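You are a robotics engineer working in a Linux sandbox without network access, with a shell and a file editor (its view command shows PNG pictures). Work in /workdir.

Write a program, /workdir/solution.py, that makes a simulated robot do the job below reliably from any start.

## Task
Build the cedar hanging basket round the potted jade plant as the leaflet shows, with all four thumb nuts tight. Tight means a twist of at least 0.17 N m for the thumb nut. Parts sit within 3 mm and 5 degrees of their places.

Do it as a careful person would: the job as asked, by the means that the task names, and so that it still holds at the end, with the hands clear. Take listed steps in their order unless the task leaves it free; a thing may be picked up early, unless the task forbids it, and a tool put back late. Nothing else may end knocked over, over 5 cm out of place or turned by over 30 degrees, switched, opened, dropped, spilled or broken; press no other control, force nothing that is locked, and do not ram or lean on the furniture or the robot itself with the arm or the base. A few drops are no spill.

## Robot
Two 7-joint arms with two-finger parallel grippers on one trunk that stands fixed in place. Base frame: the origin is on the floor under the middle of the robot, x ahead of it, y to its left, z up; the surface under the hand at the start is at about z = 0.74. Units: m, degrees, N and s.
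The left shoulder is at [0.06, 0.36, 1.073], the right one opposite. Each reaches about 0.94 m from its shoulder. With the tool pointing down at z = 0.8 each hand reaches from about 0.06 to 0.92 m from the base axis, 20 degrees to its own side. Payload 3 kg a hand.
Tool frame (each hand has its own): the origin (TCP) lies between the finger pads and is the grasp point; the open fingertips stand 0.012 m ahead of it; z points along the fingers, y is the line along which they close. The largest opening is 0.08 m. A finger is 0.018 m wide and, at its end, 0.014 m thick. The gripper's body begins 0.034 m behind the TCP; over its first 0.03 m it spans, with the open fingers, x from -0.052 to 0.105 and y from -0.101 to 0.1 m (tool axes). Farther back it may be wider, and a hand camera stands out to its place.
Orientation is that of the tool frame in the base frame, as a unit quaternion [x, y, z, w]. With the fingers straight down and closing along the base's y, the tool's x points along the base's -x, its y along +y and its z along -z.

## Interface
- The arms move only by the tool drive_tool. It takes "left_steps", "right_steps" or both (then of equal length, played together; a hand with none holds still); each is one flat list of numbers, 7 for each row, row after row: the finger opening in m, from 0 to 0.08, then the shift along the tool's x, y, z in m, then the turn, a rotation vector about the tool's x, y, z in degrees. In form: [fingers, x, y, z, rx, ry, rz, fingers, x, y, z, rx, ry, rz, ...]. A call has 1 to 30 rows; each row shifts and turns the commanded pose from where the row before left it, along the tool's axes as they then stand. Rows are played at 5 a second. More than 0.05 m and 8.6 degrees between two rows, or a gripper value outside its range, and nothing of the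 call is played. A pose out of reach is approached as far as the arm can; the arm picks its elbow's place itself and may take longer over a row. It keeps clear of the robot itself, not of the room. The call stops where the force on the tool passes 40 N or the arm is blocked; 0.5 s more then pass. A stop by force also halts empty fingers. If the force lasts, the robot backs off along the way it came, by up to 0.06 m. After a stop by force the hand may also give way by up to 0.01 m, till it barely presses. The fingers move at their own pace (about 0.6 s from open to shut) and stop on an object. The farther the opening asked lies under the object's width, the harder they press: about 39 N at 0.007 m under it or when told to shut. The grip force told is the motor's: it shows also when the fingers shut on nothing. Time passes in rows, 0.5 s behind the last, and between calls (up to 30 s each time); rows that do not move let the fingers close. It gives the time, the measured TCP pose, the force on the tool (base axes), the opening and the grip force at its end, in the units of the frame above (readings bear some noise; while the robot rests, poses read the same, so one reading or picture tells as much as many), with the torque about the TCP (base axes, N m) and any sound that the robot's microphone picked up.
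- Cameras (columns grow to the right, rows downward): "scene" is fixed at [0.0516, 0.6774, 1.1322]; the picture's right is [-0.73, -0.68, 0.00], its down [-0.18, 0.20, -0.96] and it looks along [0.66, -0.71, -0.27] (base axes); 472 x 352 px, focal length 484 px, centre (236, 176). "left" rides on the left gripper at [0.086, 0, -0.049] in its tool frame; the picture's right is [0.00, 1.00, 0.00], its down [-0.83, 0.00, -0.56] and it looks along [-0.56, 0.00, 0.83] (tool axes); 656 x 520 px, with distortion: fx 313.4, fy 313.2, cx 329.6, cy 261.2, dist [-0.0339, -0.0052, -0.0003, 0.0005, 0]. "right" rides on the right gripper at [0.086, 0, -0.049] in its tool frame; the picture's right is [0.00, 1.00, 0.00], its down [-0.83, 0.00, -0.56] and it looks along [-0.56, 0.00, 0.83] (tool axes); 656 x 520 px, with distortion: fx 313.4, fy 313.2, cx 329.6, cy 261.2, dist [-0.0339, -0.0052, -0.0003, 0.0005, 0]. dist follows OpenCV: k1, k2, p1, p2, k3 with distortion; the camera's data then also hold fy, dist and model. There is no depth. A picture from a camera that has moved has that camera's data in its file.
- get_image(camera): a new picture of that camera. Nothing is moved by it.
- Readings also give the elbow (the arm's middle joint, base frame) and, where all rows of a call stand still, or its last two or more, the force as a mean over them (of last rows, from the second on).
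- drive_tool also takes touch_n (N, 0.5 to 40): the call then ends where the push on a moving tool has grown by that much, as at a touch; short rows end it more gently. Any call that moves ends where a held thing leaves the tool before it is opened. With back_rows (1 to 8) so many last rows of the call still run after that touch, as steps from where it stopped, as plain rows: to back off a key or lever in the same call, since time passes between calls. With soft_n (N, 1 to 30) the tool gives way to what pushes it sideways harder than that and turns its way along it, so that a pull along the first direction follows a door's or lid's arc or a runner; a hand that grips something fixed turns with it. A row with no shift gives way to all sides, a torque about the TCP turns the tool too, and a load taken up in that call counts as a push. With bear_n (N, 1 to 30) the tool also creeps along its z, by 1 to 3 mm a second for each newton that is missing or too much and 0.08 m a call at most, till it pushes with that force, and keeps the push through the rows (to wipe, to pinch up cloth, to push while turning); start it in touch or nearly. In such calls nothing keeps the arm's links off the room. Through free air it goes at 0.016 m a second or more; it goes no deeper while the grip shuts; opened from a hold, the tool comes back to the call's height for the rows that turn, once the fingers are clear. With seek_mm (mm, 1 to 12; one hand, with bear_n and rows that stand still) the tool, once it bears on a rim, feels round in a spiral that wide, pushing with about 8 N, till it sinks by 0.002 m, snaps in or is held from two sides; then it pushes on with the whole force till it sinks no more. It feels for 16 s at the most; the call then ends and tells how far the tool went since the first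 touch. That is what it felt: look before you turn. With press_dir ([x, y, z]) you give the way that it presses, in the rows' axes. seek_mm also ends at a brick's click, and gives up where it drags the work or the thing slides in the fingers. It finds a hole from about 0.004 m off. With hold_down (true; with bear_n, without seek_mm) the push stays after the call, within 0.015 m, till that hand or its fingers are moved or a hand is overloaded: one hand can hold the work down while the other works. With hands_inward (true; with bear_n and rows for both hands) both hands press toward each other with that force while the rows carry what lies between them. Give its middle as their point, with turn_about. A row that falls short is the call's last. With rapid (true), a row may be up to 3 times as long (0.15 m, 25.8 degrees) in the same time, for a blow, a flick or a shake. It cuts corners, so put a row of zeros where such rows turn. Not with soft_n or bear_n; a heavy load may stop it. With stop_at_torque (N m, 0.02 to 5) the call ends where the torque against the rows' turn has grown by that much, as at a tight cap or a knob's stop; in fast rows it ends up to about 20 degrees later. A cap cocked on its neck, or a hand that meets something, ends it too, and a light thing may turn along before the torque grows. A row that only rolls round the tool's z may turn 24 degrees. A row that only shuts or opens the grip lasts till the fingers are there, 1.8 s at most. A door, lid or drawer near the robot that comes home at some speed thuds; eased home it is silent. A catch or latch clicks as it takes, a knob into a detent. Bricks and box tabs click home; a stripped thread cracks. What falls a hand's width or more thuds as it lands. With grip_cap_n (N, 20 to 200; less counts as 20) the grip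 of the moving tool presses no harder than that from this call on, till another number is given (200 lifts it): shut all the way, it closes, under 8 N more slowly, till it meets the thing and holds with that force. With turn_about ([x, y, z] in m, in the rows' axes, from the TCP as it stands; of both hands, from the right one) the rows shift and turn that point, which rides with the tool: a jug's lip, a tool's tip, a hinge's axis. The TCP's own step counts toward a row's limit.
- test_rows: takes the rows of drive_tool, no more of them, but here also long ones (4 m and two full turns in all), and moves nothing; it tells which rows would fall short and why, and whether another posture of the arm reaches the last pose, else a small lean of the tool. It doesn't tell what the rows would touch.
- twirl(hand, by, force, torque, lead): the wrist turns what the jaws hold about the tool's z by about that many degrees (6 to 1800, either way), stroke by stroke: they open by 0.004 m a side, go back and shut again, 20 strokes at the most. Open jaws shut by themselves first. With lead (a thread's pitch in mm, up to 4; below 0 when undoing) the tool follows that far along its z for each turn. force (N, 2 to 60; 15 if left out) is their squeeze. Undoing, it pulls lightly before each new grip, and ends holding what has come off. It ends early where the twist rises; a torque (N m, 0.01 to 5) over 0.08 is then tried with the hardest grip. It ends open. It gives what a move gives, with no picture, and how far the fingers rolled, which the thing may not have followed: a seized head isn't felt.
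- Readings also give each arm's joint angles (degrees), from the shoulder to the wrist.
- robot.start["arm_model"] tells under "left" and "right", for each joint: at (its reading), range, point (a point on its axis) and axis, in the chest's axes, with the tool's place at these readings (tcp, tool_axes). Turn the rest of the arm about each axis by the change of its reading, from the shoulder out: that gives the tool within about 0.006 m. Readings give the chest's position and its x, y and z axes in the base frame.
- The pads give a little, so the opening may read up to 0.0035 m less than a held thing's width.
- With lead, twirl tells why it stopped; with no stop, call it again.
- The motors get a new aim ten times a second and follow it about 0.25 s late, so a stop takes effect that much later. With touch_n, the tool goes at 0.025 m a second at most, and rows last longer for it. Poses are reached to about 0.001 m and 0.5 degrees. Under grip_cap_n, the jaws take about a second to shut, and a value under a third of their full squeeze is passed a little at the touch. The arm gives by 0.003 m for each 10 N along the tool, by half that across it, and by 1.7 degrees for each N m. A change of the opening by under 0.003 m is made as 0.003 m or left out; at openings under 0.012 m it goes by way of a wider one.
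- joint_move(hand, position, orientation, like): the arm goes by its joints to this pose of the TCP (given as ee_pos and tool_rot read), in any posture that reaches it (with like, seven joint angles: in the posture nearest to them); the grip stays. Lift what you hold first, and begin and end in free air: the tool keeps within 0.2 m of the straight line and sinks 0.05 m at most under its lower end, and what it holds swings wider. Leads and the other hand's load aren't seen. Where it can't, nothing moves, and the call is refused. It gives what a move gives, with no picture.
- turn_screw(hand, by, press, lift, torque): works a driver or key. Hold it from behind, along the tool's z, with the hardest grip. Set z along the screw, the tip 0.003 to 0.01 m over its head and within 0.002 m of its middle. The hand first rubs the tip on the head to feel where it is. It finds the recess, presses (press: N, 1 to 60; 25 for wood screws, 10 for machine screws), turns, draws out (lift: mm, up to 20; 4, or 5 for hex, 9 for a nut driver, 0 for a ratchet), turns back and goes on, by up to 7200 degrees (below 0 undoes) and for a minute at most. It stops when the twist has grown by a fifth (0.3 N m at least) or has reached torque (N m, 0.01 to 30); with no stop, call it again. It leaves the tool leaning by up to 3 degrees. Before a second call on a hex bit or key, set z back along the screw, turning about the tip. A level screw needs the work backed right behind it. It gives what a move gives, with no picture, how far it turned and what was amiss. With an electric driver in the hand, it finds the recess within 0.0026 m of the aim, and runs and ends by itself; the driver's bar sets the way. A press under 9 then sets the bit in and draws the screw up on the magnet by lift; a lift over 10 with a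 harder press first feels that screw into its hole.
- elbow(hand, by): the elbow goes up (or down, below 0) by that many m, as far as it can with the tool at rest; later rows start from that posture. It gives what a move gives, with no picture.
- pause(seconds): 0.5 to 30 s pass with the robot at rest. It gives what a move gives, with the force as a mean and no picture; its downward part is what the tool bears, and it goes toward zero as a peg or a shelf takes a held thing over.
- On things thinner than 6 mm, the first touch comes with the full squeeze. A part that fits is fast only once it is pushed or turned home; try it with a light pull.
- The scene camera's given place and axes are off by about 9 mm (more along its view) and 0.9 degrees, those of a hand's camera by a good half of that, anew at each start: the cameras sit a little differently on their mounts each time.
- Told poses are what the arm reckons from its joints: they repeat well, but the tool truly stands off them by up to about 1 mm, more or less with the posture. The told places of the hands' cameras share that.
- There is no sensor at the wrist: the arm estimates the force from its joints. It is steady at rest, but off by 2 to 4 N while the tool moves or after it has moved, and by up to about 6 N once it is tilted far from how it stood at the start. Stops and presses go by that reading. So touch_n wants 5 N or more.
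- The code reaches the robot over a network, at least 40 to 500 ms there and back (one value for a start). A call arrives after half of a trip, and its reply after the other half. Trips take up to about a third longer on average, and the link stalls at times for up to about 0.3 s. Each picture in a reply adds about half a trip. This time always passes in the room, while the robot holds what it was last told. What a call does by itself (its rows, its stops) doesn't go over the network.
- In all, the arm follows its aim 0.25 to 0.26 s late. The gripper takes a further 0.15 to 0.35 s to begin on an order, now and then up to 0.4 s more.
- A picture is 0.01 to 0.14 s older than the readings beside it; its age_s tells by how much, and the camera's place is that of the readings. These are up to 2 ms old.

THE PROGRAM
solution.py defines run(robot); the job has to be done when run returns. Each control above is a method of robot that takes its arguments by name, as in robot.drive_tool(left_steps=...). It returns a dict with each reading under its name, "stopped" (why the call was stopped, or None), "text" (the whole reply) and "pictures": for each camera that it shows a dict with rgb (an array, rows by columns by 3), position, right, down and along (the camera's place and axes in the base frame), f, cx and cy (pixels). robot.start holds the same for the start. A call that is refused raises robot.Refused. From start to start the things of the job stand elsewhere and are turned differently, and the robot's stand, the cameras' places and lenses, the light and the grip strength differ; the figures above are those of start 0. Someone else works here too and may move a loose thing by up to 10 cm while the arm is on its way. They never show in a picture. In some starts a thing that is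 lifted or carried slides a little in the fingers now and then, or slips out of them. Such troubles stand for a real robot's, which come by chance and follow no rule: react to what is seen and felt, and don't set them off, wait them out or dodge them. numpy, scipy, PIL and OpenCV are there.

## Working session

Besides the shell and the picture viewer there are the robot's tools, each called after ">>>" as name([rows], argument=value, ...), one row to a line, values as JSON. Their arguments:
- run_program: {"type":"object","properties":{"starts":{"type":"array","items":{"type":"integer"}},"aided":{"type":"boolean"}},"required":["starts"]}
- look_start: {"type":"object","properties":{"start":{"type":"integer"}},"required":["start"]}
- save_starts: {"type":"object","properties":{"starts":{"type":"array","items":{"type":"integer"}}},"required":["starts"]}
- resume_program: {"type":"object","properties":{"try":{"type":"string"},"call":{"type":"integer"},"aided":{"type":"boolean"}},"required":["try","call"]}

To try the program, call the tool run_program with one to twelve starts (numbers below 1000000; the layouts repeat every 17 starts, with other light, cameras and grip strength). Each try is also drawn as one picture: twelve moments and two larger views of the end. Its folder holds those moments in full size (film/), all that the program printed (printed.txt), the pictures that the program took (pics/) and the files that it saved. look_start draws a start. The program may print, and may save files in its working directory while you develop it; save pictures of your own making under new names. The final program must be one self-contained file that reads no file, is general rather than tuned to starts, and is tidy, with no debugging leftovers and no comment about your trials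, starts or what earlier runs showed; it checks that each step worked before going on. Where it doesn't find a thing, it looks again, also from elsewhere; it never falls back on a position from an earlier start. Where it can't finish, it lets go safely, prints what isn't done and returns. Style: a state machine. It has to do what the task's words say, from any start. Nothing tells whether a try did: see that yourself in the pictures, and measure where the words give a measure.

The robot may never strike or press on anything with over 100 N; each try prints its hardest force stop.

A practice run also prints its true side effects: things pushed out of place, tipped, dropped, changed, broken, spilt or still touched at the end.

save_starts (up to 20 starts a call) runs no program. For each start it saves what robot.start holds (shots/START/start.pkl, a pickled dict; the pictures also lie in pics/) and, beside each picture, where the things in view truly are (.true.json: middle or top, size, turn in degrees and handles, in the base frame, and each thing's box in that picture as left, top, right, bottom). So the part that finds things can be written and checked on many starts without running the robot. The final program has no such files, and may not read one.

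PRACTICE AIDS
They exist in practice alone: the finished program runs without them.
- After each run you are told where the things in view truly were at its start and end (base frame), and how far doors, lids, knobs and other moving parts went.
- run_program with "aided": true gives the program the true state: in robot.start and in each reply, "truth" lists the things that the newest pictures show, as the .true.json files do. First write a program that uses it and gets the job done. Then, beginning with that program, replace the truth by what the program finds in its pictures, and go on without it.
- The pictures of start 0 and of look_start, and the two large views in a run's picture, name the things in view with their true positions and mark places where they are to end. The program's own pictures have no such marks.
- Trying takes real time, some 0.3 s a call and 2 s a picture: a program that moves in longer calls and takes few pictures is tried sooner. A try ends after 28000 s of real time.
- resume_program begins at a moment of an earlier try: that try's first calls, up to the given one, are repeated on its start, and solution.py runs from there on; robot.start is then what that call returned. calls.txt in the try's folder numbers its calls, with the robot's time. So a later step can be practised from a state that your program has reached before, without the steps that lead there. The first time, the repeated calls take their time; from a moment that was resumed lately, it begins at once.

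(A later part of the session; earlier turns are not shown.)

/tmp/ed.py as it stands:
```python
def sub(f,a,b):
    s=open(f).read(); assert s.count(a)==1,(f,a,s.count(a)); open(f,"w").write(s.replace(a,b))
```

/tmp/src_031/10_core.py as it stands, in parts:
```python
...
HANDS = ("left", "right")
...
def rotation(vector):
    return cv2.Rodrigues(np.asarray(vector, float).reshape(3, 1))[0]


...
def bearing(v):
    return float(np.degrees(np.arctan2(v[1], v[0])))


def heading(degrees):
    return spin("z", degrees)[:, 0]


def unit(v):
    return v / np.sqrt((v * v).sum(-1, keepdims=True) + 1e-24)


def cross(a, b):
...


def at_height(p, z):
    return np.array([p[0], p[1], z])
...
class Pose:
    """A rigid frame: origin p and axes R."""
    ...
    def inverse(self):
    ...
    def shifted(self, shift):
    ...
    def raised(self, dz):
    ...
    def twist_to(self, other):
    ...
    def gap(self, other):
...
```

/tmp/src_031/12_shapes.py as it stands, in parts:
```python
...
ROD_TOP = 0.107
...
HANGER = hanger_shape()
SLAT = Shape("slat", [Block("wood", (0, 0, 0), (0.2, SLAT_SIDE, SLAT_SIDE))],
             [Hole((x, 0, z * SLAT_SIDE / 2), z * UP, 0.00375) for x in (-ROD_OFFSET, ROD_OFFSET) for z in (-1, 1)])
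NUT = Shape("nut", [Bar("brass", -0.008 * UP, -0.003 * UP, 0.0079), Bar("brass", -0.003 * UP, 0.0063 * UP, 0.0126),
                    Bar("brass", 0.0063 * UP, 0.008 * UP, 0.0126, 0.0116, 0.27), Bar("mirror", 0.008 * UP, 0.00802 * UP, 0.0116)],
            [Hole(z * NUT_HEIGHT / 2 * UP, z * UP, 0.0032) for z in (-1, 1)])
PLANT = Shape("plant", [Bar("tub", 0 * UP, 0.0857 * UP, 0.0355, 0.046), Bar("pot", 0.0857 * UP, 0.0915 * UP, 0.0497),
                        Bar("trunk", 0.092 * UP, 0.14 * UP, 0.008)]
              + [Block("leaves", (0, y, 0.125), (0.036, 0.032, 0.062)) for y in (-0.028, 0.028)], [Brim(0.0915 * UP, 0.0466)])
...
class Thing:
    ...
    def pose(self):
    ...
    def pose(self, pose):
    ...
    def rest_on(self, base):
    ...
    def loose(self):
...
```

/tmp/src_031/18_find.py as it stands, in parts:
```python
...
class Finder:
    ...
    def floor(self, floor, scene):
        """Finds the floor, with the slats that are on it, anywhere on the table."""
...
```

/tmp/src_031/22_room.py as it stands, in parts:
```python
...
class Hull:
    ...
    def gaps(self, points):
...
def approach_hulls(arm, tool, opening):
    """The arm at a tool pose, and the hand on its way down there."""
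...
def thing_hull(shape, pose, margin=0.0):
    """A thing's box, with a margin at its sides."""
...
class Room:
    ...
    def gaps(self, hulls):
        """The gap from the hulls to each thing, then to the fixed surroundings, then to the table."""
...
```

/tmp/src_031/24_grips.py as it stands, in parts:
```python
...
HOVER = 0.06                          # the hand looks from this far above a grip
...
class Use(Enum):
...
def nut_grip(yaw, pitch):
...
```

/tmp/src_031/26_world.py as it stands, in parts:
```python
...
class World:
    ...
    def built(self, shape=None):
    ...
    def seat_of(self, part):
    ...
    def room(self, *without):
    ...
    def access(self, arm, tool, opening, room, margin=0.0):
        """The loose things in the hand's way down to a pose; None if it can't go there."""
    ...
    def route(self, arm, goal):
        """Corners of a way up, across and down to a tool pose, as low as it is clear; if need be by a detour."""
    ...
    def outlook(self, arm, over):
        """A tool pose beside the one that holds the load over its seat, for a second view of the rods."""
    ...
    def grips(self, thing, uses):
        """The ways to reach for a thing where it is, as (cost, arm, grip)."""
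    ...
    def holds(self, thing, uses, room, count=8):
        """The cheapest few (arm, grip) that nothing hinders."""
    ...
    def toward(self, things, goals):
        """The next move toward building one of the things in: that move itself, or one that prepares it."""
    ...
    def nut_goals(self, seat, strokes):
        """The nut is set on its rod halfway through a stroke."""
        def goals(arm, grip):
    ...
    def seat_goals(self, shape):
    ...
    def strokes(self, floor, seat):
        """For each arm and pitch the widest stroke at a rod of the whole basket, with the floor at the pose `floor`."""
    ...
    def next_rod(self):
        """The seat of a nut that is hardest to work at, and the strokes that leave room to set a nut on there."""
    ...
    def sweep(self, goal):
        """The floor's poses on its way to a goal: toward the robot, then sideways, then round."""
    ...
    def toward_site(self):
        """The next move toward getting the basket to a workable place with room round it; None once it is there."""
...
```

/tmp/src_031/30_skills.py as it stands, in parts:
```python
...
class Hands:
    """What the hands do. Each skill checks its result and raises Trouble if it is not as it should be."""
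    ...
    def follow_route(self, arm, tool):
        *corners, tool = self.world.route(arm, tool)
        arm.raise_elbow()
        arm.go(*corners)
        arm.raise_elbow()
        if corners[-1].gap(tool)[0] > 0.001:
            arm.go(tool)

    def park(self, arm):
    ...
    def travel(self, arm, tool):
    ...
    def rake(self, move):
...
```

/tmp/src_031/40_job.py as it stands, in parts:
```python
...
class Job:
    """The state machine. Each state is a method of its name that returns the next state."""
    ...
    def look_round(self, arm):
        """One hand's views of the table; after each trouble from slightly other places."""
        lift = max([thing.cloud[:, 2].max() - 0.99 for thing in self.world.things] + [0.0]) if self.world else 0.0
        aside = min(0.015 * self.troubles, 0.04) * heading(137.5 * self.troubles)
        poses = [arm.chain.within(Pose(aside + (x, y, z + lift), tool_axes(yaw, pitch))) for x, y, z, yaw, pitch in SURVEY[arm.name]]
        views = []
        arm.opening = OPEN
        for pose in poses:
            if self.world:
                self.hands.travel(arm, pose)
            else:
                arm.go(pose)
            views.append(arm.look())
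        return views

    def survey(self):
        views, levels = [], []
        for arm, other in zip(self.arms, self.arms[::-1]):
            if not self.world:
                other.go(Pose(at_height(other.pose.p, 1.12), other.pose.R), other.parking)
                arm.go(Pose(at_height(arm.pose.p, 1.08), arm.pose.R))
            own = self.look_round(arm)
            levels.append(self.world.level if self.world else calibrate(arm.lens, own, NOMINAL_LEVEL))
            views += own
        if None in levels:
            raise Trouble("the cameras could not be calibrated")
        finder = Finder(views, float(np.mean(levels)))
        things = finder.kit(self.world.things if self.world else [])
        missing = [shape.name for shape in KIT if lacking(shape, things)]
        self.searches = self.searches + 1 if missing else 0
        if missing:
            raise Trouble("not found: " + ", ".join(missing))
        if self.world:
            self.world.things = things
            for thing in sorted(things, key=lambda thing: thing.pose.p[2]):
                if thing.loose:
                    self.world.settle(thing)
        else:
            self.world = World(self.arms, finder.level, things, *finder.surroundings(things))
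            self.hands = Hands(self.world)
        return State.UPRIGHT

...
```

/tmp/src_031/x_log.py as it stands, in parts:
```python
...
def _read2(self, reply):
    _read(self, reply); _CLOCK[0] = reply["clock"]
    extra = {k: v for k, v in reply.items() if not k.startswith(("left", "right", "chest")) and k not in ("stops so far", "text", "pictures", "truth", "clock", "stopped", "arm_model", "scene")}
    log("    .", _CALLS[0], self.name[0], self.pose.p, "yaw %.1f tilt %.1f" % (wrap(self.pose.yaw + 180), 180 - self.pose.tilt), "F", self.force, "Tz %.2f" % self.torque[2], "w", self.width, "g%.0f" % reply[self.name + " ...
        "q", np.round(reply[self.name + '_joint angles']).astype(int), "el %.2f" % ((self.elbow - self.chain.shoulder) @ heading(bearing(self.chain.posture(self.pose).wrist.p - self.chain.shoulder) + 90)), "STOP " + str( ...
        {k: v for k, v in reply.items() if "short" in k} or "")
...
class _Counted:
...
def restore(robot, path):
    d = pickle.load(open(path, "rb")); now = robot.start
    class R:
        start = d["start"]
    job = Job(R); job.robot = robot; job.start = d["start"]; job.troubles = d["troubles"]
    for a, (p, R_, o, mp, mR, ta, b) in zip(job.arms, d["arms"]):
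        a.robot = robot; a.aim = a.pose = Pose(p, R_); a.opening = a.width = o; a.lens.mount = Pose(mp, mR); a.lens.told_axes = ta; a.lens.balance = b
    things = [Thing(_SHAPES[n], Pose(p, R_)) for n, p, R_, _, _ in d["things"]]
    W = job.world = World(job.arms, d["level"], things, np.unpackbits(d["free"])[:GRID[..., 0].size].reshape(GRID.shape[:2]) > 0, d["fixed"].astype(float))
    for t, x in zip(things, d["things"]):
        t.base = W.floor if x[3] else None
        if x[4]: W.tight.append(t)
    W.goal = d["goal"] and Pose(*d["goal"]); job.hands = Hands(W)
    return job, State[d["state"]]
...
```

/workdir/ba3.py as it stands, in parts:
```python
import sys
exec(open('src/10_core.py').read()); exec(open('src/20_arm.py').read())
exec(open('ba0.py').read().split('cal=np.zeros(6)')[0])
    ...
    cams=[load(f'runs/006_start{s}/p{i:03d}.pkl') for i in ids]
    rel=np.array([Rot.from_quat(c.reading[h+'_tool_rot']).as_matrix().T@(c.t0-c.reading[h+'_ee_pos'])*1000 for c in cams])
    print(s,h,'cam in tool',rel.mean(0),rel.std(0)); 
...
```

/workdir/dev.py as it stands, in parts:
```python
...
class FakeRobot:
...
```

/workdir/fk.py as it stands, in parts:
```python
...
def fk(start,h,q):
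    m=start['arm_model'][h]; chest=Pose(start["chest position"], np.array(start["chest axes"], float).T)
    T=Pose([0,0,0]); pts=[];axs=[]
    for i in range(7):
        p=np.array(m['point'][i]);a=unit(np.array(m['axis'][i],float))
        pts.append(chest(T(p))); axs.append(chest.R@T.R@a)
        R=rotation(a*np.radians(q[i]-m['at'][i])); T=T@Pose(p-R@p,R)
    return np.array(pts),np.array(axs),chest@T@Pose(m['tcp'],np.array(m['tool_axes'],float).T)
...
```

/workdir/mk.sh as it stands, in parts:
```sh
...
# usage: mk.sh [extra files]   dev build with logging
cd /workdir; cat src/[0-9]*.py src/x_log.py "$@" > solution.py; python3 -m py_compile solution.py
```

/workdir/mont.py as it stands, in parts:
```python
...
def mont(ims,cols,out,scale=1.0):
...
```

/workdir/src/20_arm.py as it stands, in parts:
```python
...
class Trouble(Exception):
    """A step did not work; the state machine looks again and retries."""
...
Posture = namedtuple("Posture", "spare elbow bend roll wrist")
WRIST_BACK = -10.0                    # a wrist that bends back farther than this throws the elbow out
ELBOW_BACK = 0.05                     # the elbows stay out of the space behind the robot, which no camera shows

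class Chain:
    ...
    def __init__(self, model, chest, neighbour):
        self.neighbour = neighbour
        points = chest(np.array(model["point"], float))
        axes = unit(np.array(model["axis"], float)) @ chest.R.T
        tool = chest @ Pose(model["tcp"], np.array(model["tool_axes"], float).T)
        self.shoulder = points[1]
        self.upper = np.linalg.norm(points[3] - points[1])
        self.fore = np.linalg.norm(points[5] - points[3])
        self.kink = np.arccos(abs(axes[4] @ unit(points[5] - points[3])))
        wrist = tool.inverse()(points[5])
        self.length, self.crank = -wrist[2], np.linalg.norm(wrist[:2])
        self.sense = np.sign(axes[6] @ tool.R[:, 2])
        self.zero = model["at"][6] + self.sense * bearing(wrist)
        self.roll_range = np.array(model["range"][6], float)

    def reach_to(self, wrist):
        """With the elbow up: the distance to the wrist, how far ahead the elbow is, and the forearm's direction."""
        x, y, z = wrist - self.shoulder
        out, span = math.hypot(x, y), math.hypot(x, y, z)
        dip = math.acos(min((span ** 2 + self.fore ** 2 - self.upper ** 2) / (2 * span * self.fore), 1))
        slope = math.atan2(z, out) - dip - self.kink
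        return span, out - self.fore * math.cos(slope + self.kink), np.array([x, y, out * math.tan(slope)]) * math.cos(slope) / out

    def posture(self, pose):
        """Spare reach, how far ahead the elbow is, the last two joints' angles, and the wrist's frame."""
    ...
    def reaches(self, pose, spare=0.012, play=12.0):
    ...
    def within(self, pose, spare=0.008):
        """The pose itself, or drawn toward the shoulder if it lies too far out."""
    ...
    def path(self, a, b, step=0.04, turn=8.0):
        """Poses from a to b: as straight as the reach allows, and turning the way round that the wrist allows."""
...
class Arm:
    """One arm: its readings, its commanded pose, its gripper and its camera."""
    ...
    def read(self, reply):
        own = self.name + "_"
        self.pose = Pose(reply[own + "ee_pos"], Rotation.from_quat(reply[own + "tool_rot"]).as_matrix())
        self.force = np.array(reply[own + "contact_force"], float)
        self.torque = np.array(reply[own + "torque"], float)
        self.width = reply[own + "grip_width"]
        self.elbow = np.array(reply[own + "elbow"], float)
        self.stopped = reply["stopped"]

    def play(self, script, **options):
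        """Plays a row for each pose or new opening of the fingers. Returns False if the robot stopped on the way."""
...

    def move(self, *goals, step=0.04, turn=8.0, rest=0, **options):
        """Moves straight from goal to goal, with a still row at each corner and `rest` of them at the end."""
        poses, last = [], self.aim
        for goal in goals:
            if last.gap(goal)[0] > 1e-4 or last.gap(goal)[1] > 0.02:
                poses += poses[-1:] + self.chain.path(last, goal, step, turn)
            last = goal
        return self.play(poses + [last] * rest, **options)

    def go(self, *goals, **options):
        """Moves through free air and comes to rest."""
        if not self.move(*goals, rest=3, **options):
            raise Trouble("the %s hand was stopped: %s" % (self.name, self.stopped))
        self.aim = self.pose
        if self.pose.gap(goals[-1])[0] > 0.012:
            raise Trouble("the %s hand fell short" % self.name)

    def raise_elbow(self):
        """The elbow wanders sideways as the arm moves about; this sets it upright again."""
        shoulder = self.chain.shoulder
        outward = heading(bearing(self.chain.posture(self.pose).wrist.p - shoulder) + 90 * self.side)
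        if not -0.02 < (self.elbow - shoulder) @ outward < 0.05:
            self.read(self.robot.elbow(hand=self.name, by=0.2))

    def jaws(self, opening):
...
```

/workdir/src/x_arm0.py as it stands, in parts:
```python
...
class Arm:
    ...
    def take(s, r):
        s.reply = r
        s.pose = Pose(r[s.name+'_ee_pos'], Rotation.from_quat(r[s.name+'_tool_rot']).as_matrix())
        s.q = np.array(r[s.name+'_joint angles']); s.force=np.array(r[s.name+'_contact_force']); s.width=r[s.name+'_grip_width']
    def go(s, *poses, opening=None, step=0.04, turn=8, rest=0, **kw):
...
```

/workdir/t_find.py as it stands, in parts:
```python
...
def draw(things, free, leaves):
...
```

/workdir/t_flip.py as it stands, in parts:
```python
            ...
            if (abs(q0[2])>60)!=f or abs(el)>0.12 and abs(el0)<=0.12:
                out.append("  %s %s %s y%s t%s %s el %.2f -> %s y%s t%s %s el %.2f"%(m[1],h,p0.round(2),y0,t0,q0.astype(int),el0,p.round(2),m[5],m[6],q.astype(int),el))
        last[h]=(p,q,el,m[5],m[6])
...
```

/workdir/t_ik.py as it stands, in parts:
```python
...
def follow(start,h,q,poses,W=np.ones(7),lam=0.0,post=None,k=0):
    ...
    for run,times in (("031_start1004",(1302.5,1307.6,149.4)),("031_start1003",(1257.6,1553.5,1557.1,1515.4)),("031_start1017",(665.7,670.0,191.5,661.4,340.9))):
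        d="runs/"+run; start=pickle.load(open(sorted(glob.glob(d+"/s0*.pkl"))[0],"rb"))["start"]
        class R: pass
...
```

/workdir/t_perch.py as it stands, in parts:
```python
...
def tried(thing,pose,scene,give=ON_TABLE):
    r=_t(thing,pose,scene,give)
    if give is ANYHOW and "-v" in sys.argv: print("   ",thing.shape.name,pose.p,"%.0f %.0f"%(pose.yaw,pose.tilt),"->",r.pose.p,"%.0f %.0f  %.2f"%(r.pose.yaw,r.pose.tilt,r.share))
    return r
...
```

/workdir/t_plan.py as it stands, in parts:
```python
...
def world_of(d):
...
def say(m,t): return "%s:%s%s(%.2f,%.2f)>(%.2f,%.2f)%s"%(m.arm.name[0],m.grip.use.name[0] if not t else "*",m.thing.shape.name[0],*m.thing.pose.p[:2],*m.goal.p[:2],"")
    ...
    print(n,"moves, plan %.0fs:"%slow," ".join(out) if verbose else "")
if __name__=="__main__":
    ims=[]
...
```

```bash
cd /workdir; cat > /tmp/e1.py <<'EOF'
import sys; sys.path.insert(0,'/tmp')
from ed import sub
f="src/20_arm.py"
sub(f,"WRIST_BACK = -10.0                    # a wrist that bends back farther than this throws the elbow out\n","WRIST_BACK = -12.0                    # degrees; a wrist that bends back farther throws the elbow out\n")
sub(f,'''        points = chest(np.array(model["point"], float))
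        axes = unit(np.array(model["axis"], float)) @ chest.R.T
        tool = chest @ Pose(model["tcp"], np.array(model["tool_axes"], float).T)
''','''        points = chest(np.array(model["point"], float))
        axes = unit(np.array(model["axis"], float)) @ chest.R.T
        tool = chest @ Pose(model["tcp"], np.array(model["tool_axes"], float).T)
        self.joints, self.tool = list(zip(points, axes, model["at"])), tool
''')
sub(f,'''    def reach_to(self, wrist):
''','''    def follow(self, angles, pose):
        """The joints' angles for a pose that differ least from the given ones: that is how the robot picks them."""
        for _ in range(2):
            frame, lines = Pose(np.zeros(3)), []
            for (point, axis, zero), angle in zip(self.joints, angles):
                lines.append((frame(point), frame.R @ axis))
                turn = rotation(np.radians(angle - zero) * axis)
                frame = frame @ Pose(point - turn @ point, turn)
            tool = frame @ self.tool
            rates = np.array([np.r_[cross(axis, tool.p - point), axis] for point, axis in lines]).T
            angles = angles + np.degrees(np.linalg.pinv(rates) @ tool.twist_to(pose))
        return angles

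    def reach_to(self, wrist):
''')
sub(f,'''        self.elbow = np.array(reply[own + "elbow"], float)
''','''        self.angles = np.array(reply[own + "joint angles"], float)
''')
sub(f,'''    def raise_elbow(self):
        """The elbow wanders sideways as the arm moves about; this sets it upright again."""
        shoulder = self.chain.shoulder
        outward = heading(bearing(self.chain.posture(self.pose).wrist.p - shoulder) + 90 * self.side)
        if not -0.02 < (self.elbow - shoulder) @ outward < 0.05:
            self.read(self.robot.elbow(hand=self.name, by=0.2))
''','''    def unwind(self):
        """The upper arm winds up as the hand moves about, which swings the elbow out; this turns it back, bit by bit."""
        for _ in range(4):
            if abs(self.angles[2]) < 10:
                break
            like = self.angles + np.clip(self.angles[2], -20, 20) * np.array([1, 0, -1, 0, 0, 0, 0])
            try:
                self.read(self.robot.joint_move(hand=self.name, position=self.pose.p.tolist(), like=like.tolist(),
                                                orientation=Rotation.from_matrix(self.pose.R).as_quat().tolist()))
            except self.robot.Refused:
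                break
            self.aim = self.pose

    def cruise(self, *goals):
        """Goes a long way, with stops to unwind wherever they are needed."""
        way = self.way(goals)
        while way:
            self.unwind()
            angles, count = self.angles, 0
            while count < len(way) and abs(angles[2] - self.angles[2]) < 15:
                angles, count = self.chain.follow(angles, way[count]), count + 1
            self.arrive(self.play(way[:count] + way[count - 1:count] * 3), way[count - 1])
            way = way[count:]
''')
sub(f,'''    def move(self, *goals, step=0.04, turn=8.0, rest=0, **options):
        """Moves straight from goal to goal, with a still row at each corner and `rest` of them at the end."""
        poses, last = [], self.aim
        for goal in goals:
            if last.gap(goal)[0] > 1e-4 or last.gap(goal)[1] > 0.02:
                poses += poses[-1:] + self.chain.path(last, goal, step, turn)
            last = goal
        return self.play(poses + [last] * rest, **options)

    def go(self, *goals, **options):
        """Moves through free air and comes to rest."""
        if not self.move(*goals, rest=3, **options):
            raise Trouble("the %s hand was stopped: %s" % (self.name, self.stopped))
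        self.aim = self.pose
        if self.pose.gap(goals[-1])[0] > 0.012:
            raise Trouble("the %s hand fell short" % self.name)
''','''    def way(self, goals, step=0.04, turn=8.0):
        """Poses straight from goal to goal, with a still one at each corner."""
        poses = []
        for last, goal in zip((self.aim,) + goals, goals):
            if last.gap(goal)[0] > 1e-4 or last.gap(goal)[1] > 0.02:
                poses += poses[-1:] + self.chain.path(last, goal, step, turn)
        return poses

    def move(self, *goals, step=0.04, turn=8.0, rest=0, **options):
        return self.play(self.way(goals, step, turn) + [goals[-1]] * rest, **options)

    def go(self, *goals, **options):
        """Moves through free air and comes to rest."""
        self.move(*goals, rest=3, **options)
        self.arrive(goals[-1])

    def arrive(self, goal):
        if self.stopped:
            raise Trouble("the %s hand was stopped: %s" % (self.name, self.stopped))
        self.aim = self.pose
        if self.pose.gap(goal)[0] > 0.012:
            raise Trouble("the %s hand fell short" % self.name)
''')
sub(f,'''            self.arrive(self.play(way[:count] + way[count - 1:count] * 3), way[count - 1])
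''','''            self.play(way[:count] + [way[count - 1]] * 3)
            self.arrive(way[count - 1])
''')
f="src/30_skills.py"
sub(f,'''        *corners, tool = self.world.route(arm, tool)
        arm.raise_elbow()
        arm.go(*corners)
        arm.raise_elbow()
        if corners[-1].gap(tool)[0] > 0.001:
            arm.go(tool)
''','''        *corners, tool = self.world.route(arm, tool)
        arm.cruise(*corners)
        if corners[-1].gap(tool)[0] > 0.001:
            arm.cruise(tool)
''')
f="src/40_job.py"
sub(f,'''                arm.go(pose)
''','''                arm.cruise(pose)
''')
sub(f,"other.go(Pose(at_height(other.pose.p, 1.12), other.pose.R), other.parking)","other.cruise(Pose(at_height(other.pose.p, 1.12), other.pose.R), other.parking)")
f="src/x_log.py"
sub(f,'''"el %.2f" % ((self.elbow - self.chain.shoulder)''','''"el %.2f" % ((np.array(reply[self.name + "_elbow"]) - self.chain.shoulder)''')
sub(f,'''a.robot = robot; a.aim''','''a.robot = robot; a.angles = np.array(now[a.name + "_joint angles"], float); a.aim''')
EOF
python3 /tmp/e1.py; ./mk.sh; cat t_low.py
```

```text
from t_plan import *
import t_plan
ROUTES=[]
def simulate(W,ims):
    tot=0
    for n in range(45):
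        shape=next((s for s in (SLAT,PLANT,HANGER,NUT) if W.loose(s)),None)
        if shape is None: break
        final=False
        m=None if W.built() else W.toward_site()
        if m:
            if m.thing is W.floor: W.goal=None
        elif shape is NUT: m,final=W.toward(W.loose(NUT),W.nut_goals(*W.next_rod()))
        else: m,final=W.toward(W.loose(shape),W.seat_goals(shape))
        for a in W.arms:
            if a is not m.arm: a.pose=a.parking
        a=m.arm; a.opening=0; a.width=m.grip.width or 0.02
        if m.grip.use in (Use.BUILD,Use.CARRY):
            a.pose=m.thing.pose@m.grip.pose; m.thing.rest_on(a); a.load=m.thing; a.pose=a.pose.raised(0.02)
            t=time.process_time()
            if final:
                seat=W.floor.pose.inverse()@m.goal; entry=seat.raised(ROD_TOP-seat.p[2]-m.thing.shape.low[2])
                goal=W.outlook(a,(W.floor.pose@entry).raised(0.015)@m.grip.pose)
            else: goal=(m.goal@m.grip.pose).raised(0.02)
            low=W.low_route(a,goal,W.room(a.load)); dt=time.process_time()-t
            c=[a.pose]+W.route(a,goal); c=[x for x,y in zip(c,c[1:]) if x.gap(y)[0]>1e-3 or x.gap(y)[1]>1]+[goal]
            rows=[x for p,q in zip(c,c[1:]) for x in a.chain.path(p,q)+[q]]
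            F=W.floor.pose.inverse()
            L=[F@x@a.load.place for x in rows]; h=np.array([l(a.load.shape.cloud)[:,2].min() for l in L])
            over=sum(np.abs(l(a.load.shape.cloud)[:,:2]).max(1).min()<0.1 for l in L)
            print("   %s %s%-6s cpu %.1f %s rows %2d high %2d over %2d | "%(a.name[0],"*" if final else " ",m.thing.shape.name,dt,"low" if low else "OLD",len(rows),(h>0.07).sum(),over)," ".join("(%.2f %.2f %.2f)"%(*((x@a.load.place).p-W.floor.pose.p)[:2],(F@x@a.load.place)(a.load.shape.cloud)[:,2].min()) for x in c))
        a.load=None; m.thing.base=None; m.thing.pose=m.goal; a.pose=(m.goal@m.grip.pose).raised(HOVER)
        if final: m.thing.rest_on(W.floor)
for d in sorted(glob.glob("runs/014*"))[int(sys.argv[1]):int(sys.argv[2])]:
    print(d); simulate(world_of(d),[])
```

```bash
cd /workdir; cat > t_kin.py <<'EOF'
import dev
from t_plan import *
from fk import fk
class Kin:
    class Refused(Exception): pass
    def __init__(s,n=0):
        s.start=FakeRobot(n).start; s.q={h:np.array(s.start[h+"_joint angles"],float) for h in HANDS}; s.reset(); s.tag=""
    def reset(s): s.stat=dict(wall=(0,""),lat=(0,""),q3=(0,""),lim=(-99,""),dev=(0,""),jm=0,calls=0,rows=0)
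    def note(s,k,v,h):
        if v>s.stat[k][0]: s.stat[k]=(round(float(v),3),"%s %s %s"%(h[0],s.tag,np.round(s.q[h]).astype(int)))
    def reply(s,h):
        T=fk(s.start,h,s.q[h])[2]
        return {h+"_ee_pos":T.p,h+"_tool_rot":Rotation.from_matrix(T.R).as_quat(),h+"_contact_force":[0]*3,h+"_torque":[0]*3,h+"_grip_width":s.arms[h].width,h+"_joint angles":s.q[h],"stopped":None}
    def check(s,h):
        p,a,T=fk(s.start,h,s.q[h]); r=np.array(s.start["arm_model"][h]["range"])
        if h=="right": s.note("wall",p[3]@heading(-116),h)
        s.note("lat",abs((p[3]-p[1])@heading(bearing(p[5]-p[1])+90)),h); s.note("q3",abs(s.q[h][2]),h)
        s.note("lim",max((r[:,0]-s.q[h]).max(),(s.q[h]-r[:,1]).max()),h)
    def drive_tool(s,**k):
        key=next(x for x in k if x.endswith("_steps")); h=key[:-6]; C=s.arms[h].chain; T=fk(s.start,h,s.q[h])[2]; s.stat["calls"]+=1
        for row in np.array(k[key]).reshape(-1,7):
            s.stat["rows"]+=1
            if not row[1:].any(): continue
            for t in (0.5,1): s.q[h]=C.follow(s.q[h],T@Pose(t*row[1:4],rotation(np.radians(t*row[4:]))))
            T=T@Pose(row[1:4],rotation(np.radians(row[4:]))); s.check(h)
        return s.reply(h)
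    def joint_move(s,hand,position,orientation,like):
        T=Pose(position,Rotation.from_quat(orientation).as_matrix()); C=s.arms[hand].chain; q=np.array(like)
        for _ in range(4): q=C.follow(q,T)
        s.note("dev",fk(s.start,hand,(q+s.q[hand])/2)[2].gap(T)[0],hand); s.q[hand]=q; s.stat["jm"]+=1
        return s.reply(hand)
def play(W,K,H,verbose):
    for n in range(45):
        shape=next((s for s in (SLAT,PLANT,HANGER,NUT) if W.loose(s)),None)
        if shape is None: break
        final=False
        m=None if W.built() else W.toward_site()
        if m: pass
        elif shape is NUT: m,final=W.toward(W.loose(NUT),W.nut_goals(*W.next_rod()))
        else: m,final=W.toward(W.loose(shape),W.seat_goals(shape))
        a=m.arm; K.tag=say(m,final); verbose and print(K.tag,end=" ")
        a.opening=a.width=m.grip.opening; tool=m.thing.pose@m.grip.pose
        H.travel(a,tool.raised(HOVER)); a.go(tool)
        if m.grip.use in (Use.BUILD,Use.CARRY):
            m.thing.rest_on(a); a.load=m.thing; a.opening=0; a.width=m.grip.width; a.go(tool.raised(0.02))
            if final:
                seat=W.floor.pose.inverse()@m.goal; entry=seat.raised(ROD_TOP-seat.p[2]-m.thing.shape.low[2]); over=(W.floor.pose@entry).raised(0.015)@m.grip.pose
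                H.travel(a,W.outlook(a,over)); a.go(over)
            else: H.travel(a,(m.goal@m.grip.pose).raised(0.02))
            a.go(m.goal@m.grip.pose)
        elif m.grip.use is Use.SLIDE: a.go(*[p@m.grip.pose for p in W.sweep(m.goal)]); W.goal=None
        else: a.go(m.goal@m.grip.pose)
        a.load=None; m.thing.base=None; m.thing.pose=m.goal; a.opening=a.width=m.grip.opening; a.go(a.chain.within(a.aim.raised(HOVER)))
        if final: m.thing.rest_on(W.floor)
        if final and shape is NUT:
            nut=m.thing; seat=W.seat_of(nut); s=max(W.strokes(W.floor.pose,seat),key=lambda s:min(s.width,100)+s.pitch-s.arm.pose.gap(nut.pose)[0]); a=s.arm
            K.tag="tighten %s %.0f"%(nut.pose.p[:2].round(2),s.width); verbose and print("<%.0f>"%s.width,end=" ")
            T=lambda y: nut_grip(y,s.pitch).pose.shifted(nut.pose.p)
            H.travel(a,T(s.middle).raised(HOVER)); a.go(T(s.middle))
            for _ in range(2): a.go(T(s.high)); a.go(T(s.low))
            a.go(a.aim.raised(HOVER))
    K.tag="end"
    for a in W.arms: H.park(a)
    return n
if __name__=="__main__":
  for d in sorted(glob.glob("runs/014*")+glob.glob("runs/031*"))[int(sys.argv[1]):int(sys.argv[2])]:
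    K=Kin(); arms=[Arm(K,h) for h in HANDS]; K.arms={a.name:a for a in arms}
    if "014" in d[:8]: W=world_of(d)
    else:
        from devw import restore
        W=restore(sorted(glob.glob(d+"/s0*.pkl"))[0])
    W.arms=arms; H=Hands(W); K.tag="survey"
    for a in arms:
        a.read(K.reply(a.name)); a.aim=a.pose; a.look=lambda: None
    J=Job.__new__(Job); J.world=None; J.troubles=0
    for a,o in zip(arms,arms[::-1]):
        o.cruise(Pose(at_height(o.pose.p,1.12),o.pose.R),o.parking); a.go(Pose(at_height(a.pose.p,1.08),a.pose.R)); J.look_round(a)
    try: n=play(W,K,H,"-v" in sys.argv)
    except Trouble as e: n="FAIL %s %s"%(K.tag,e)
    print(d[5:],n,"moves;",*["%s %s"%(k,K.stat[k]) for k in ("jm","calls","rows")])
    for k in ("wall","lat","q3","lim","dev"): print("     ",k,*K.stat[k])
EOF
(python3 t_kin.py 0 7 > /tmp/k1.txt 2>&1 &  python3 t_kin.py 7 15 > /tmp/k2.txt 2>&1; wait); cat /tmp/k1.txt /tmp/k2.txt | sed 's/  */ /g' | cut -c1-130
```

```text
014_start35 18 moves; jm 48 calls 205 rows 1658
 wall 0.353 r r:*n(0.42,-0.27)>(0.62,-0.23) [ 27 -23 -18 153 18 49 -100]
 lat 0.083 l tighten [ 0.48 -0.05] 100 [ 86 30 -38 126 18 22 37]
 q3 50.064 r tighten [ 0.46 -0.21] 100 [ 67 -1 -50 157 -32 13 58]
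 lim -14.426 r l:Bn(0.54,-0.12)>(0.39,-0.15) [ 9 -3 -1 160 30 23 -104]
 dev 0.002 l l:*n(0.39,-0.15)>(0.46,-0.21) [ 85 24 -26 120 -3 31 64]
014_start36 17 moves; jm 43 calls 198 rows 1632
 wall 0.326 r end [ 11 -16 -18 137 -6 55 -1]
 lat 0.102 l tighten [ 0.49 -0.06] 100 [ 90 35 -43 122 26 26 37]
 q3 53.175 r tighten [ 0.49 -0.22] 100 [ 69 -5 -53 153 -28 18 46]
 lim -19.079 r tighten [ 0.49 -0.22] 100 [ 40 8 -20 155 6 3 4]
 dev 0.003 r r:Sf(0.75,-0.13)>(0.57,-0.14) [ 46 32 -22 105 16 48 -10]
014_start37 17 moves; jm 64 calls 203 rows 1748
 wall 0.33 r end [ 17 -18 -18 142 -8 50 8]
 lat 0.188 l l:*n(0.39,-0.21)>(0.66,-0.05) [-47 39 71 151 -36 19 -58]
 q3 75.86 l l:*n(0.39,-0.21)>(0.66,-0.05) [-54 33 76 153 -16 27 -91]
 lim -18.019 r r:*n(0.83,-0.35)>(0.48,-0.19) [ 15 1 2 156 29 12 -51]
 dev 0.003 l l:*s(0.76,0.11)>(0.49,-0.11) [ 4 56 21 73 -20 52 -28]
014_start38 17 moves; jm 44 calls 202 rows 1645
 wall 0.326 r end [ 13 -16 -18 136 -6 55 -2]
 lat 0.093 l tighten [ 0.48 -0.05] 100 [ 88 32 -41 124 19 25 46]
 q3 42.348 r tighten [ 0.5 -0.21] 100 [ 60 -2 -42 152 -19 17 36]
 lim -21.105 r tighten [ 0.5 -0.21] 100 [ 35 10 -13 153 8 4 -2]
 dev 0.003 r r:*s(0.39,0.07)>(0.49,-0.13) [ 34 22 21 120 -20 54 -20]
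014_start39 19 moves; jm 42 calls 215 rows 1857
 wall 0.347 r end [ 29 -20 -22 148 -13 45 19]
 lat 0.059 r tighten [ 0.45 -0.12] 100 [-24 14 51 149 7 17 -75]
 q3 51.095 r tighten [ 0.45 -0.12] 100 [-24 14 51 149 7 17 -75]
 lim -15.243 r r:*n(0.42,-0.27)>(0.61,0.04) [ 12 50 -3 68 -3 82 -194]
 dev 0.003 r r:Sf(0.71,-0.13)>(0.53,-0.04) [ 2 51 22 72 -25 61 -70]
014_start40 15 moves; jm 51 calls 195 rows 1773
 wall 0.338 r tighten [ 0.47 -0.04] 100 [ 31 -20 -15 141 -11 52 32]
 lat 0.087 l tighten [ 0.47 -0.04] 100 [ 0 29 41 128 -17 22 -44]
 q3 49.784 r tighten [ 0.47 -0.2 ] 100 [ 68 -7 -50 155 -33 19 54]
 lim -12.693 l l:*s(0.77,0.09)>(0.47,-0.12) [ 21 46 -3 77 20 51 106]
 dev 0.003 l l:*s(0.77,0.09)>(0.47,-0.12) [ 34 50 -21 74 36 60 84]
014_start41 18 moves; jm 57 calls 213 rows 1841
 wall 0.345 r end [ 24 -20 -22 148 -12 45 19]
 lat 0.074 l tighten [ 0.49 -0.03] 100 [ 4 28 36 126 -6 26 -64]
 q3 43.093 r tighten [ 0.46 -0.18] 100 [ 65 0 -43 155 -32 16 67]
 lim -15.735 r tighten [ 0.46 -0.18] 100 [ 28 6 -3 158 3 2 -2]
 dev 0.003 l l:*s(0.73,0.12)>(0.54,-0.20) [ 28 33 19 103 -32 36 -123]
014_start42 FAIL l:*s(0.80,0.17)>(0.63,-0.07) no way to take the slat moves; jm 29 calls 128 rows 1102
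 wall 0.312 r survey [ 3 -17 -6 128 -2 69 -2]
 lat 0.054 l l:*s(0.75,0.10)>(0.56,0.02) [ -1 54 23 84 -37 34 -145]
 q3 22.885 l l:*s(0.75,0.10)>(0.56,0.02) [ -1 54 23 84 -37 34 -145]
 lim -12.27 l l:*s(0.75,0.10)>(0.56,0.02) [ 16 39 3 85 15 50 107]
 dev 0.003 l l:*s(0.75,0.10)>(0.56,0.02) [ 8 58 20 70 -38 58 -73]
014_start49 23 moves; jm 57 calls 247 rows 2104
 wall 0.334 r tighten [0.47 0.08] 100 [ 35 -19 -19 138 -10 55 30]
 lat 0.057 r tighten [ 0.47 -0.08] 100 [ 78 17 -40 145 4 12 41]
 q3 52.813 r tighten [ 0.47 -0.08] 100 [ 88 6 -53 145 -12 21 52]
 lim -9.786 l l:*n(0.39,-0.15)>(0.63,0.08) [ 57 28 5 70 -11 107 -199]
 dev 0.004 l l:*n(0.39,-0.15)>(0.63,0.08) [ 43 43 20 90 -22 76 -188]
031_start1003 17 moves; jm 36 calls 198 rows 1619
 wall 0.336 r end [ 19 -20 -17 148 -8 44 8]
 lat 0.089 l tighten [ 0.44 -0.03] 100 [ 94 27 -44 133 16 21 50]
 q3 65.166 r tighten [ 0.46 -0.19] 100 [ 86 0 -65 157 -26 11 46]
 lim -15.744 r tighten [ 0.46 -0.19] 100 [ 50 7 -24 158 5 2 6]
 dev 0.003 l l:*s(0.51,0.18)>(0.54,-0.18) [ 18 28 22 121 -45 29 -100]
031_start1004 18 moves; jm 46 calls 205 rows 1664
 wall 0.335 r end [ 18 -19 -17 147 -9 44 12]
 lat 0.083 l tighten [ 0.48 -0.05] 100 [ 86 30 -38 126 18 22 37]
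 q3 50.025 r tighten [ 0.46 -0.21] 100 [ 67 -1 -50 157 -32 13 58]
 lim -14.937 r tighten [ 0.46 -0.21] 100 [ 40 6 -19 159 -1 2 9]
 dev 0.002 l l:*n(0.39,-0.15)>(0.46,-0.21) [ 85 24 -26 120 -3 31 64]
031_start1015 17 moves; jm 34 calls 194 rows 1661
 wall 0.342 r end [ 21 -21 -17 153 -12 39 20]
 lat 0.086 l tighten [ 0.46 -0.05] 100 [ 90 29 -40 128 19 21 38]
 q3 40.086 l tighten [ 0.46 -0.05] 100 [ 90 29 -40 128 19 21 38]
 lim -11.078 r r:*n(0.80,-0.27)>(0.44,-0.21) [ 5 -5 12 163 36 11 -58]
 dev 0.003 r r:Sf(0.75,-0.13)>(0.53,-0.14) [ 40 35 -21 98 8 63 -23]
031_start1016 17 moves; jm 42 calls 198 rows 1648
 wall 0.338 r end [ 23 -20 -17 150 -10 42 17]
 lat 0.075 l tighten [0.45 0. ] 100 [ 88 23 -41 137 11 17 45]
 q3 57.596 r tighten [ 0.45 -0.16] 100 [ 82 -8 -58 154 -38 22 63]
 lim -15.044 r r:*n(0.54,-0.24)>(0.45,-0.16) [ 18 -1 4 159 31 11 -52]
 dev 0.001 r end [ 23 -20 -17 150 -10 42 17]
031_start1017 19 moves; jm 44 calls 216 rows 1810
 wall 0.347 r end [ 24 -20 -25 143 -11 50 9]
 lat 0.099 l tighten [ 0.47 -0.02] 100 [ 93 30 -45 131 25 21 35]
 q3 65.594 r tighten [ 0.47 -0.18] 100 [ 86 -7 -66 153 -37 21 59]
 lim -15.325 r r:*n(0.39,-0.00)>(0.47,-0.18) [ 32 -3 -6 159 7 10 -13]
 dev 0.003 l l:*s(0.68,0.16)>(0.55,-0.02) [ 2 41 25 103 -28 57 -10]
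031_start1019 18 moves; jm 37 calls 198 rows 1621
 wall 0.352 r end [ 31 -20 -27 145 -14 48 18]
 lat 0.085 l tighten [0.48 0.03] 100 [ 88 25 -44 137 24 16 26]
 q3 69.492 r tighten [ 0.46 -0.13] 100 [ 98 -3 -69 150 -30 23 65]
 lim -15.995 r r:Bp(0.46,-0.14)>(0.45,-0.33) [ 5 -2 -1 158 0 24 -33]
 dev 0.002 l l:*s(0.73,0.19)>(0.63,-0.07) [ 33 30 15 112 -23 52 -31]
```

```bash
cd /workdir; sed -i 's/for _ in range(2): a.go(T(s.high)); a.go(T(s.low))/for _ in range(22 if "-c" in sys.argv else 2): a.go(T(s.high)); a.go(T(s.low))/' t_kin.py; (python3 t_kin.py 12 15 -c > /tmp/k1.txt 2>&1 &  python3 t_kin.py 7 8 -v > /tmp/k2.txt 2>&1; python3 t_kin.py 2 3 -v >> /tmp/k2.txt 2>&1; wait); cat /tmp/k1.txt /tmp/k2.txt | sed 's/  */ /g' | cut -c1-900
```

```text
031_start1016 17 moves; jm 43 calls 358 rows 3968
 wall 0.338 r end [ 23 -20 -17 150 -10 42 17]
 lat 0.077 l tighten [0.45 0. ] 100 [ 89 23 -42 137 13 17 44]
 q3 47.991 r tighten [ 0.45 -0.16] 100 [ 77 9 -48 156 -9 6 44]
 lim -15.051 r r:*n(0.54,-0.24)>(0.45,-0.16) [ 18 -1 4 159 31 11 -52]
 dev 0.001 r end [ 23 -20 -17 150 -10 42 17]
031_start1017 19 moves; jm 44 calls 376 rows 4170
 wall 0.33 r end [ 19 -18 -16 147 -8 44 11]
 lat 0.102 l tighten [ 0.47 -0.02] 100 [ 94 30 -46 131 26 22 34]
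 q3 46.122 l tighten [ 0.47 -0.02] 100 [ 94 30 -46 131 26 22 34]
 lim -15.324 r r:*n(0.39,-0.00)>(0.47,-0.18) [ 32 -3 -6 159 7 10 -13]
 dev 0.003 l l:*s(0.68,0.16)>(0.55,-0.02) [ 2 41 25 103 -28 57 -10]
031_start1019 18 moves; jm 37 calls 358 rows 3861
 wall 0.339 r r:*n(0.54,0.18)>(0.46,-0.13) [ 32 -21 -12 153 1 34 -20]
 lat 0.092 l tighten [0.48 0.03] 100 [ 91 26 -46 136 28 17 23]
 q3 47.959 r tighten [ 0.46 -0.13] 100 [ 82 14 -48 151 2 10 43]
 lim -15.995 r r:Bp(0.46,-0.14)>(0.45,-0.33) [ 5 -2 -1 158 0 24 -33]
 dev 0.002 l l:*s(0.73,0.19)>(0.63,-0.07) [ 33 30 15 112 -23 52 -31]
r:Bs(0.52,-0.00)>(0.51,0.18) r:Bn(0.62,-0.20)>(0.69,-0.33) l:Bn(0.63,-0.09)>(0.39,-0.09) r:Cn(0.66,-0.27)>(0.75,-0.33) r:Sf(0.79,-0.18)>(0.55,-0.06) r:Bs(0.77,-0.05)>(0.78,-0.21) r:*s(0.51,0.18)>(0.47,-0.05) l:*s(0.65,0.20)>(0.63,-0.07) r:*s(0.78,-0.21)>(0.54,-0.14) l:*s(0.75,0.10)>(0.56,0.02) l:Rs(0.83,0.17)>(0.80,0.17) l:*s(0.80,0.17)>(0.63,-0.07) 014_start42 FAIL l:*s(0.80,0.17)>(0.63,-0.07) no way to take the slat moves; jm 29 calls 128 rows 1102
 wall 0.312 r survey [ 3 -17 -6 128 -2 69 -2]
 lat 0.054 l l:*s(0.75,0.10)>(0.56,0.02) [ -1 54 23 84 -37 34 -145]
 q3 22.885 l l:*s(0.75,0.10)>(0.56,0.02) [ -1 54 23 84 -37 34 -145]
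 lim -12.27 l l:*s(0.75,0.10)>(0.56,0.02) [ 16 39 3 85 15 50 107]
 dev 0.003 l l:*s(0.75,0.10)>(0.56,0.02) [ 8 58 20 70 -38 58 -73]
l:Bn(0.52,-0.21)>(0.39,-0.21) l:Bn(0.52,-0.09)>(0.42,-0.06) r:Sf(0.71,-0.13)>(0.57,-0.12) l:*s(0.69,0.12)>(0.49,-0.11) r:*s(0.48,0.13)>(0.65,-0.13) l:*s(0.63,0.18)>(0.58,-0.04) l:*s(0.75,0.13)>(0.56,-0.20) l:Rs(0.79,0.10)>(0.76,0.11) l:*s(0.76,0.11)>(0.49,-0.11) l:Cs(0.83,0.13)>(0.63,0.12) r:*s(0.63,0.12)>(0.65,-0.13) r:*p(0.49,-0.34)>(0.57,-0.12) r:*h(0.78,-0.48)>(0.57,-0.12) r:*n(0.79,-0.27)>(0.64,-0.21) <70> l:*n(0.39,-0.21)>(0.66,-0.05) <75> l:*n(0.42,-0.06)>(0.50,-0.03) <100> r:*n(0.83,-0.35)>(0.48,-0.19) <100> 014_start37 17 moves; jm 64 calls 203 rows 1748
 wall 0.33 r end [ 17 -18 -18 142 -8 50 8]
 lat 0.188 l l:*n(0.39,-0.21)>(0.66,-0.05) [-47 39 71 151 -36 19 -58]
 q3 75.86 l l:*n(0.39,-0.21)>(0.66,-0.05) [-54 33 76 153 -16 27 -91]
 lim -18.019 r r:*n(0.83,-0.35)>(0.48,-0.19) [ 15 1 2 156 29 12 -51]
 dev 0.003 l l:*s(0.76,0.11)>(0.49,-0.11) [ 4 56 21 73 -20 52 -28]
```

```bash
cd /workdir; cat > /tmp/d1.py <<'EOF'
import sys; sys.path.insert(0,"/workdir"); sys.argv=["x"]
from t_kin import *
d="runs/014_start42"
K=Kin(); arms=[Arm(K,h) for h in HANDS]; K.arms={a.name:a for a in arms}; W=world_of(d); W.arms=arms; H=Hands(W)
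for a in arms: a.read(K.reply(a.name)); a.aim=a.pose
try: play(W,K,H,False)
except Trouble as e: print(e)
s=W.loose(SLAT)[0]; print(s.pose.p,s.pose.yaw,[ (t.shape.name,t.pose.p) for t in W.things if t.loose])
for c,a,g in W.grips(s,(Use.RAKE,Use.CARRY,Use.BUILD)):
    T=s.pose@g.pose; print(a.name,g.use.name,"%.2f"%c,T.p,"%.0f %.0f"%(T.yaw,180-T.tilt),a.chain.reaches(T.raised(HOVER)),W.access(a,T,g.opening,W.room(s)), W.room(s).gaps(approach_hulls(a,T,g.opening)).round(3)[-2:])
print(W.rake(s))
mont([draw(W.things,W.free,W.fixed)],1,"v/m.png")
EOF
python3 /tmp/d1.py
```

```text
no way to take the slat
[0.9022 0.0924 0.7503] 92.83839457447787 [('plant', array([ 0.5394, -0.4023,  0.7403])), ('hanger', array([ 0.8072, -0.5048,  0.7403])), ('slat', array([0.9022, 0.0924, 0.7503])), ('nut', array([ 0.39  , -0.09  ,  0.7483])), ('nut', array([ 0.69  , -0.33  ,  0.7483])), ('nut', array([ 0.75  , -0.33  ,  0.7483])), ('nut', array([ 0.8641, -0.3591,  0.7483]))]
left RAKE 0.73 [0.9135 0.173  0.7713] 3 45 True [] [0.006 0.005]
None
```

```bash
cd /workdir; cat >> /tmp/d1.py <<'EOF'
room=W.room(s)
for arm,grip in W.holds(s,(Use.RAKE,),room,4):
    way=unit(at_height(-(s.pose@grip.pose).R[:,2],0)); print(way, way@unit(arm.chain.shoulder-s.pose.p))
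    for L in np.arange(0.01,0.13,0.01):
        g=s.pose.shifted(L*way); print(L,W.access(arm,g@grip.pose,grip.opening,room),room.gaps(thing_hull(SLAT,g,0.015*(L>0.02))).round(3), room.gaps(approach_hulls(arm,g@grip.pose,grip.opening)).round(3)[-2:])
EOF
python3 /tmp/d1.py | tail -14; python3 t_plan.py 014_start42 | cut -c1-700
```

```text
None
[-0.9988 -0.0495  0.    ] 0.8800493724340744
0.01 [] [0.03  0.03  0.03  0.03  0.03  0.03  0.03  0.03  0.03  0.03  0.03  0.03  0.03  0.004] [0.003 0.009]
0.02 [] [0.03  0.03  0.03  0.03  0.03  0.03  0.03  0.03  0.03  0.03  0.03  0.03  0.03  0.004] [0.007 0.009]
0.03 None [0.03  0.03  0.03  0.03  0.03  0.03  0.03  0.03  0.03  0.03  0.03  0.03  0.03  0.004] [0.01 0.01]
0.04 None [0.03  0.03  0.03  0.03  0.03  0.03  0.03  0.03  0.03  0.03  0.03  0.03  0.03  0.004] [0.012 0.011]
0.05 None [0.03  0.03  0.03  0.03  0.03  0.03  0.03  0.03  0.03  0.03  0.03  0.03  0.03  0.004] [0.014 0.011]
0.060000000000000005 None [0.03  0.03  0.03  0.03  0.03  0.03  0.03  0.03  0.03  0.03  0.03  0.03  0.03  0.004] [0.016 0.012]
0.06999999999999999 None [0.03  0.03  0.03  0.03  0.03  0.03  0.03  0.03  0.03  0.03  0.03  0.03  0.03  0.004] [0.022 0.013]
0.08 None [0.03  0.03  0.03  0.03  0.03  0.03  0.03  0.03  0.03  0.03  0.03  0.03  0.03  0.004] [0.025 0.013]
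0.09 None [0.03  0.03  0.03  0.03  0.03  0.03  0.03  0.03  0.03  0.03  0.03  0.03  0.03  0.004] [0.026 0.014]
0.09999999999999999 None [0.03  0.03  0.03  0.03  0.03  0.03  0.03  0.03  0.03  0.03  0.03  0.03  0.03  0.004] [0.025 0.015]
0.11 None [0.03  0.03  0.03  0.03  0.03  0.03  0.03  0.03  0.03  0.03  0.03  0.03  0.03  0.004] [0.025 0.015]
0.12 None [0.03  0.03  0.03  0.03  0.03  0.03  0.03  0.03  0.03  0.03  0.03  0.03  0.03  0.004] [0.025 0.015]
{'slat': [4, 68, 0, 0, 42], 'nut': [54, 36, 0, 0, 0], 'plant': [2, 0, 0, 0, 0], 'hanger': [6, 28, 0, 0, 0]}
start42 r:Bs(0.52,-0.00)>(0.51,0.18){18s} r:Bn(0.62,-0.20)>(0.69,-0.33) l:Bn(0.63,-0.09)>(0.39,-0.09) r:Cn(0.66,-0.27)>(0.75,-0.33) [-95] r:Sf(0.79,-0.18)>(0.55,-0.06) tidy r:Bs(0.77,-0.05)>(0.78,-0.21){17s} r:*s(0.51,0.18)>(0.47,-0.05){15s} l:*s(0.65,0.20)>(0.63,-0.07) r:*s(0.78,-0.21)>(0.54,-0.14) l:*s(0.75,0.10)>(0.56,0.02) l:Rs(0.83,0.17)>(0.80,0.17) l:*s(0.80,0.17)>(0.63,-0.07) 
   FAIL Trouble('no way to take the slat')
```

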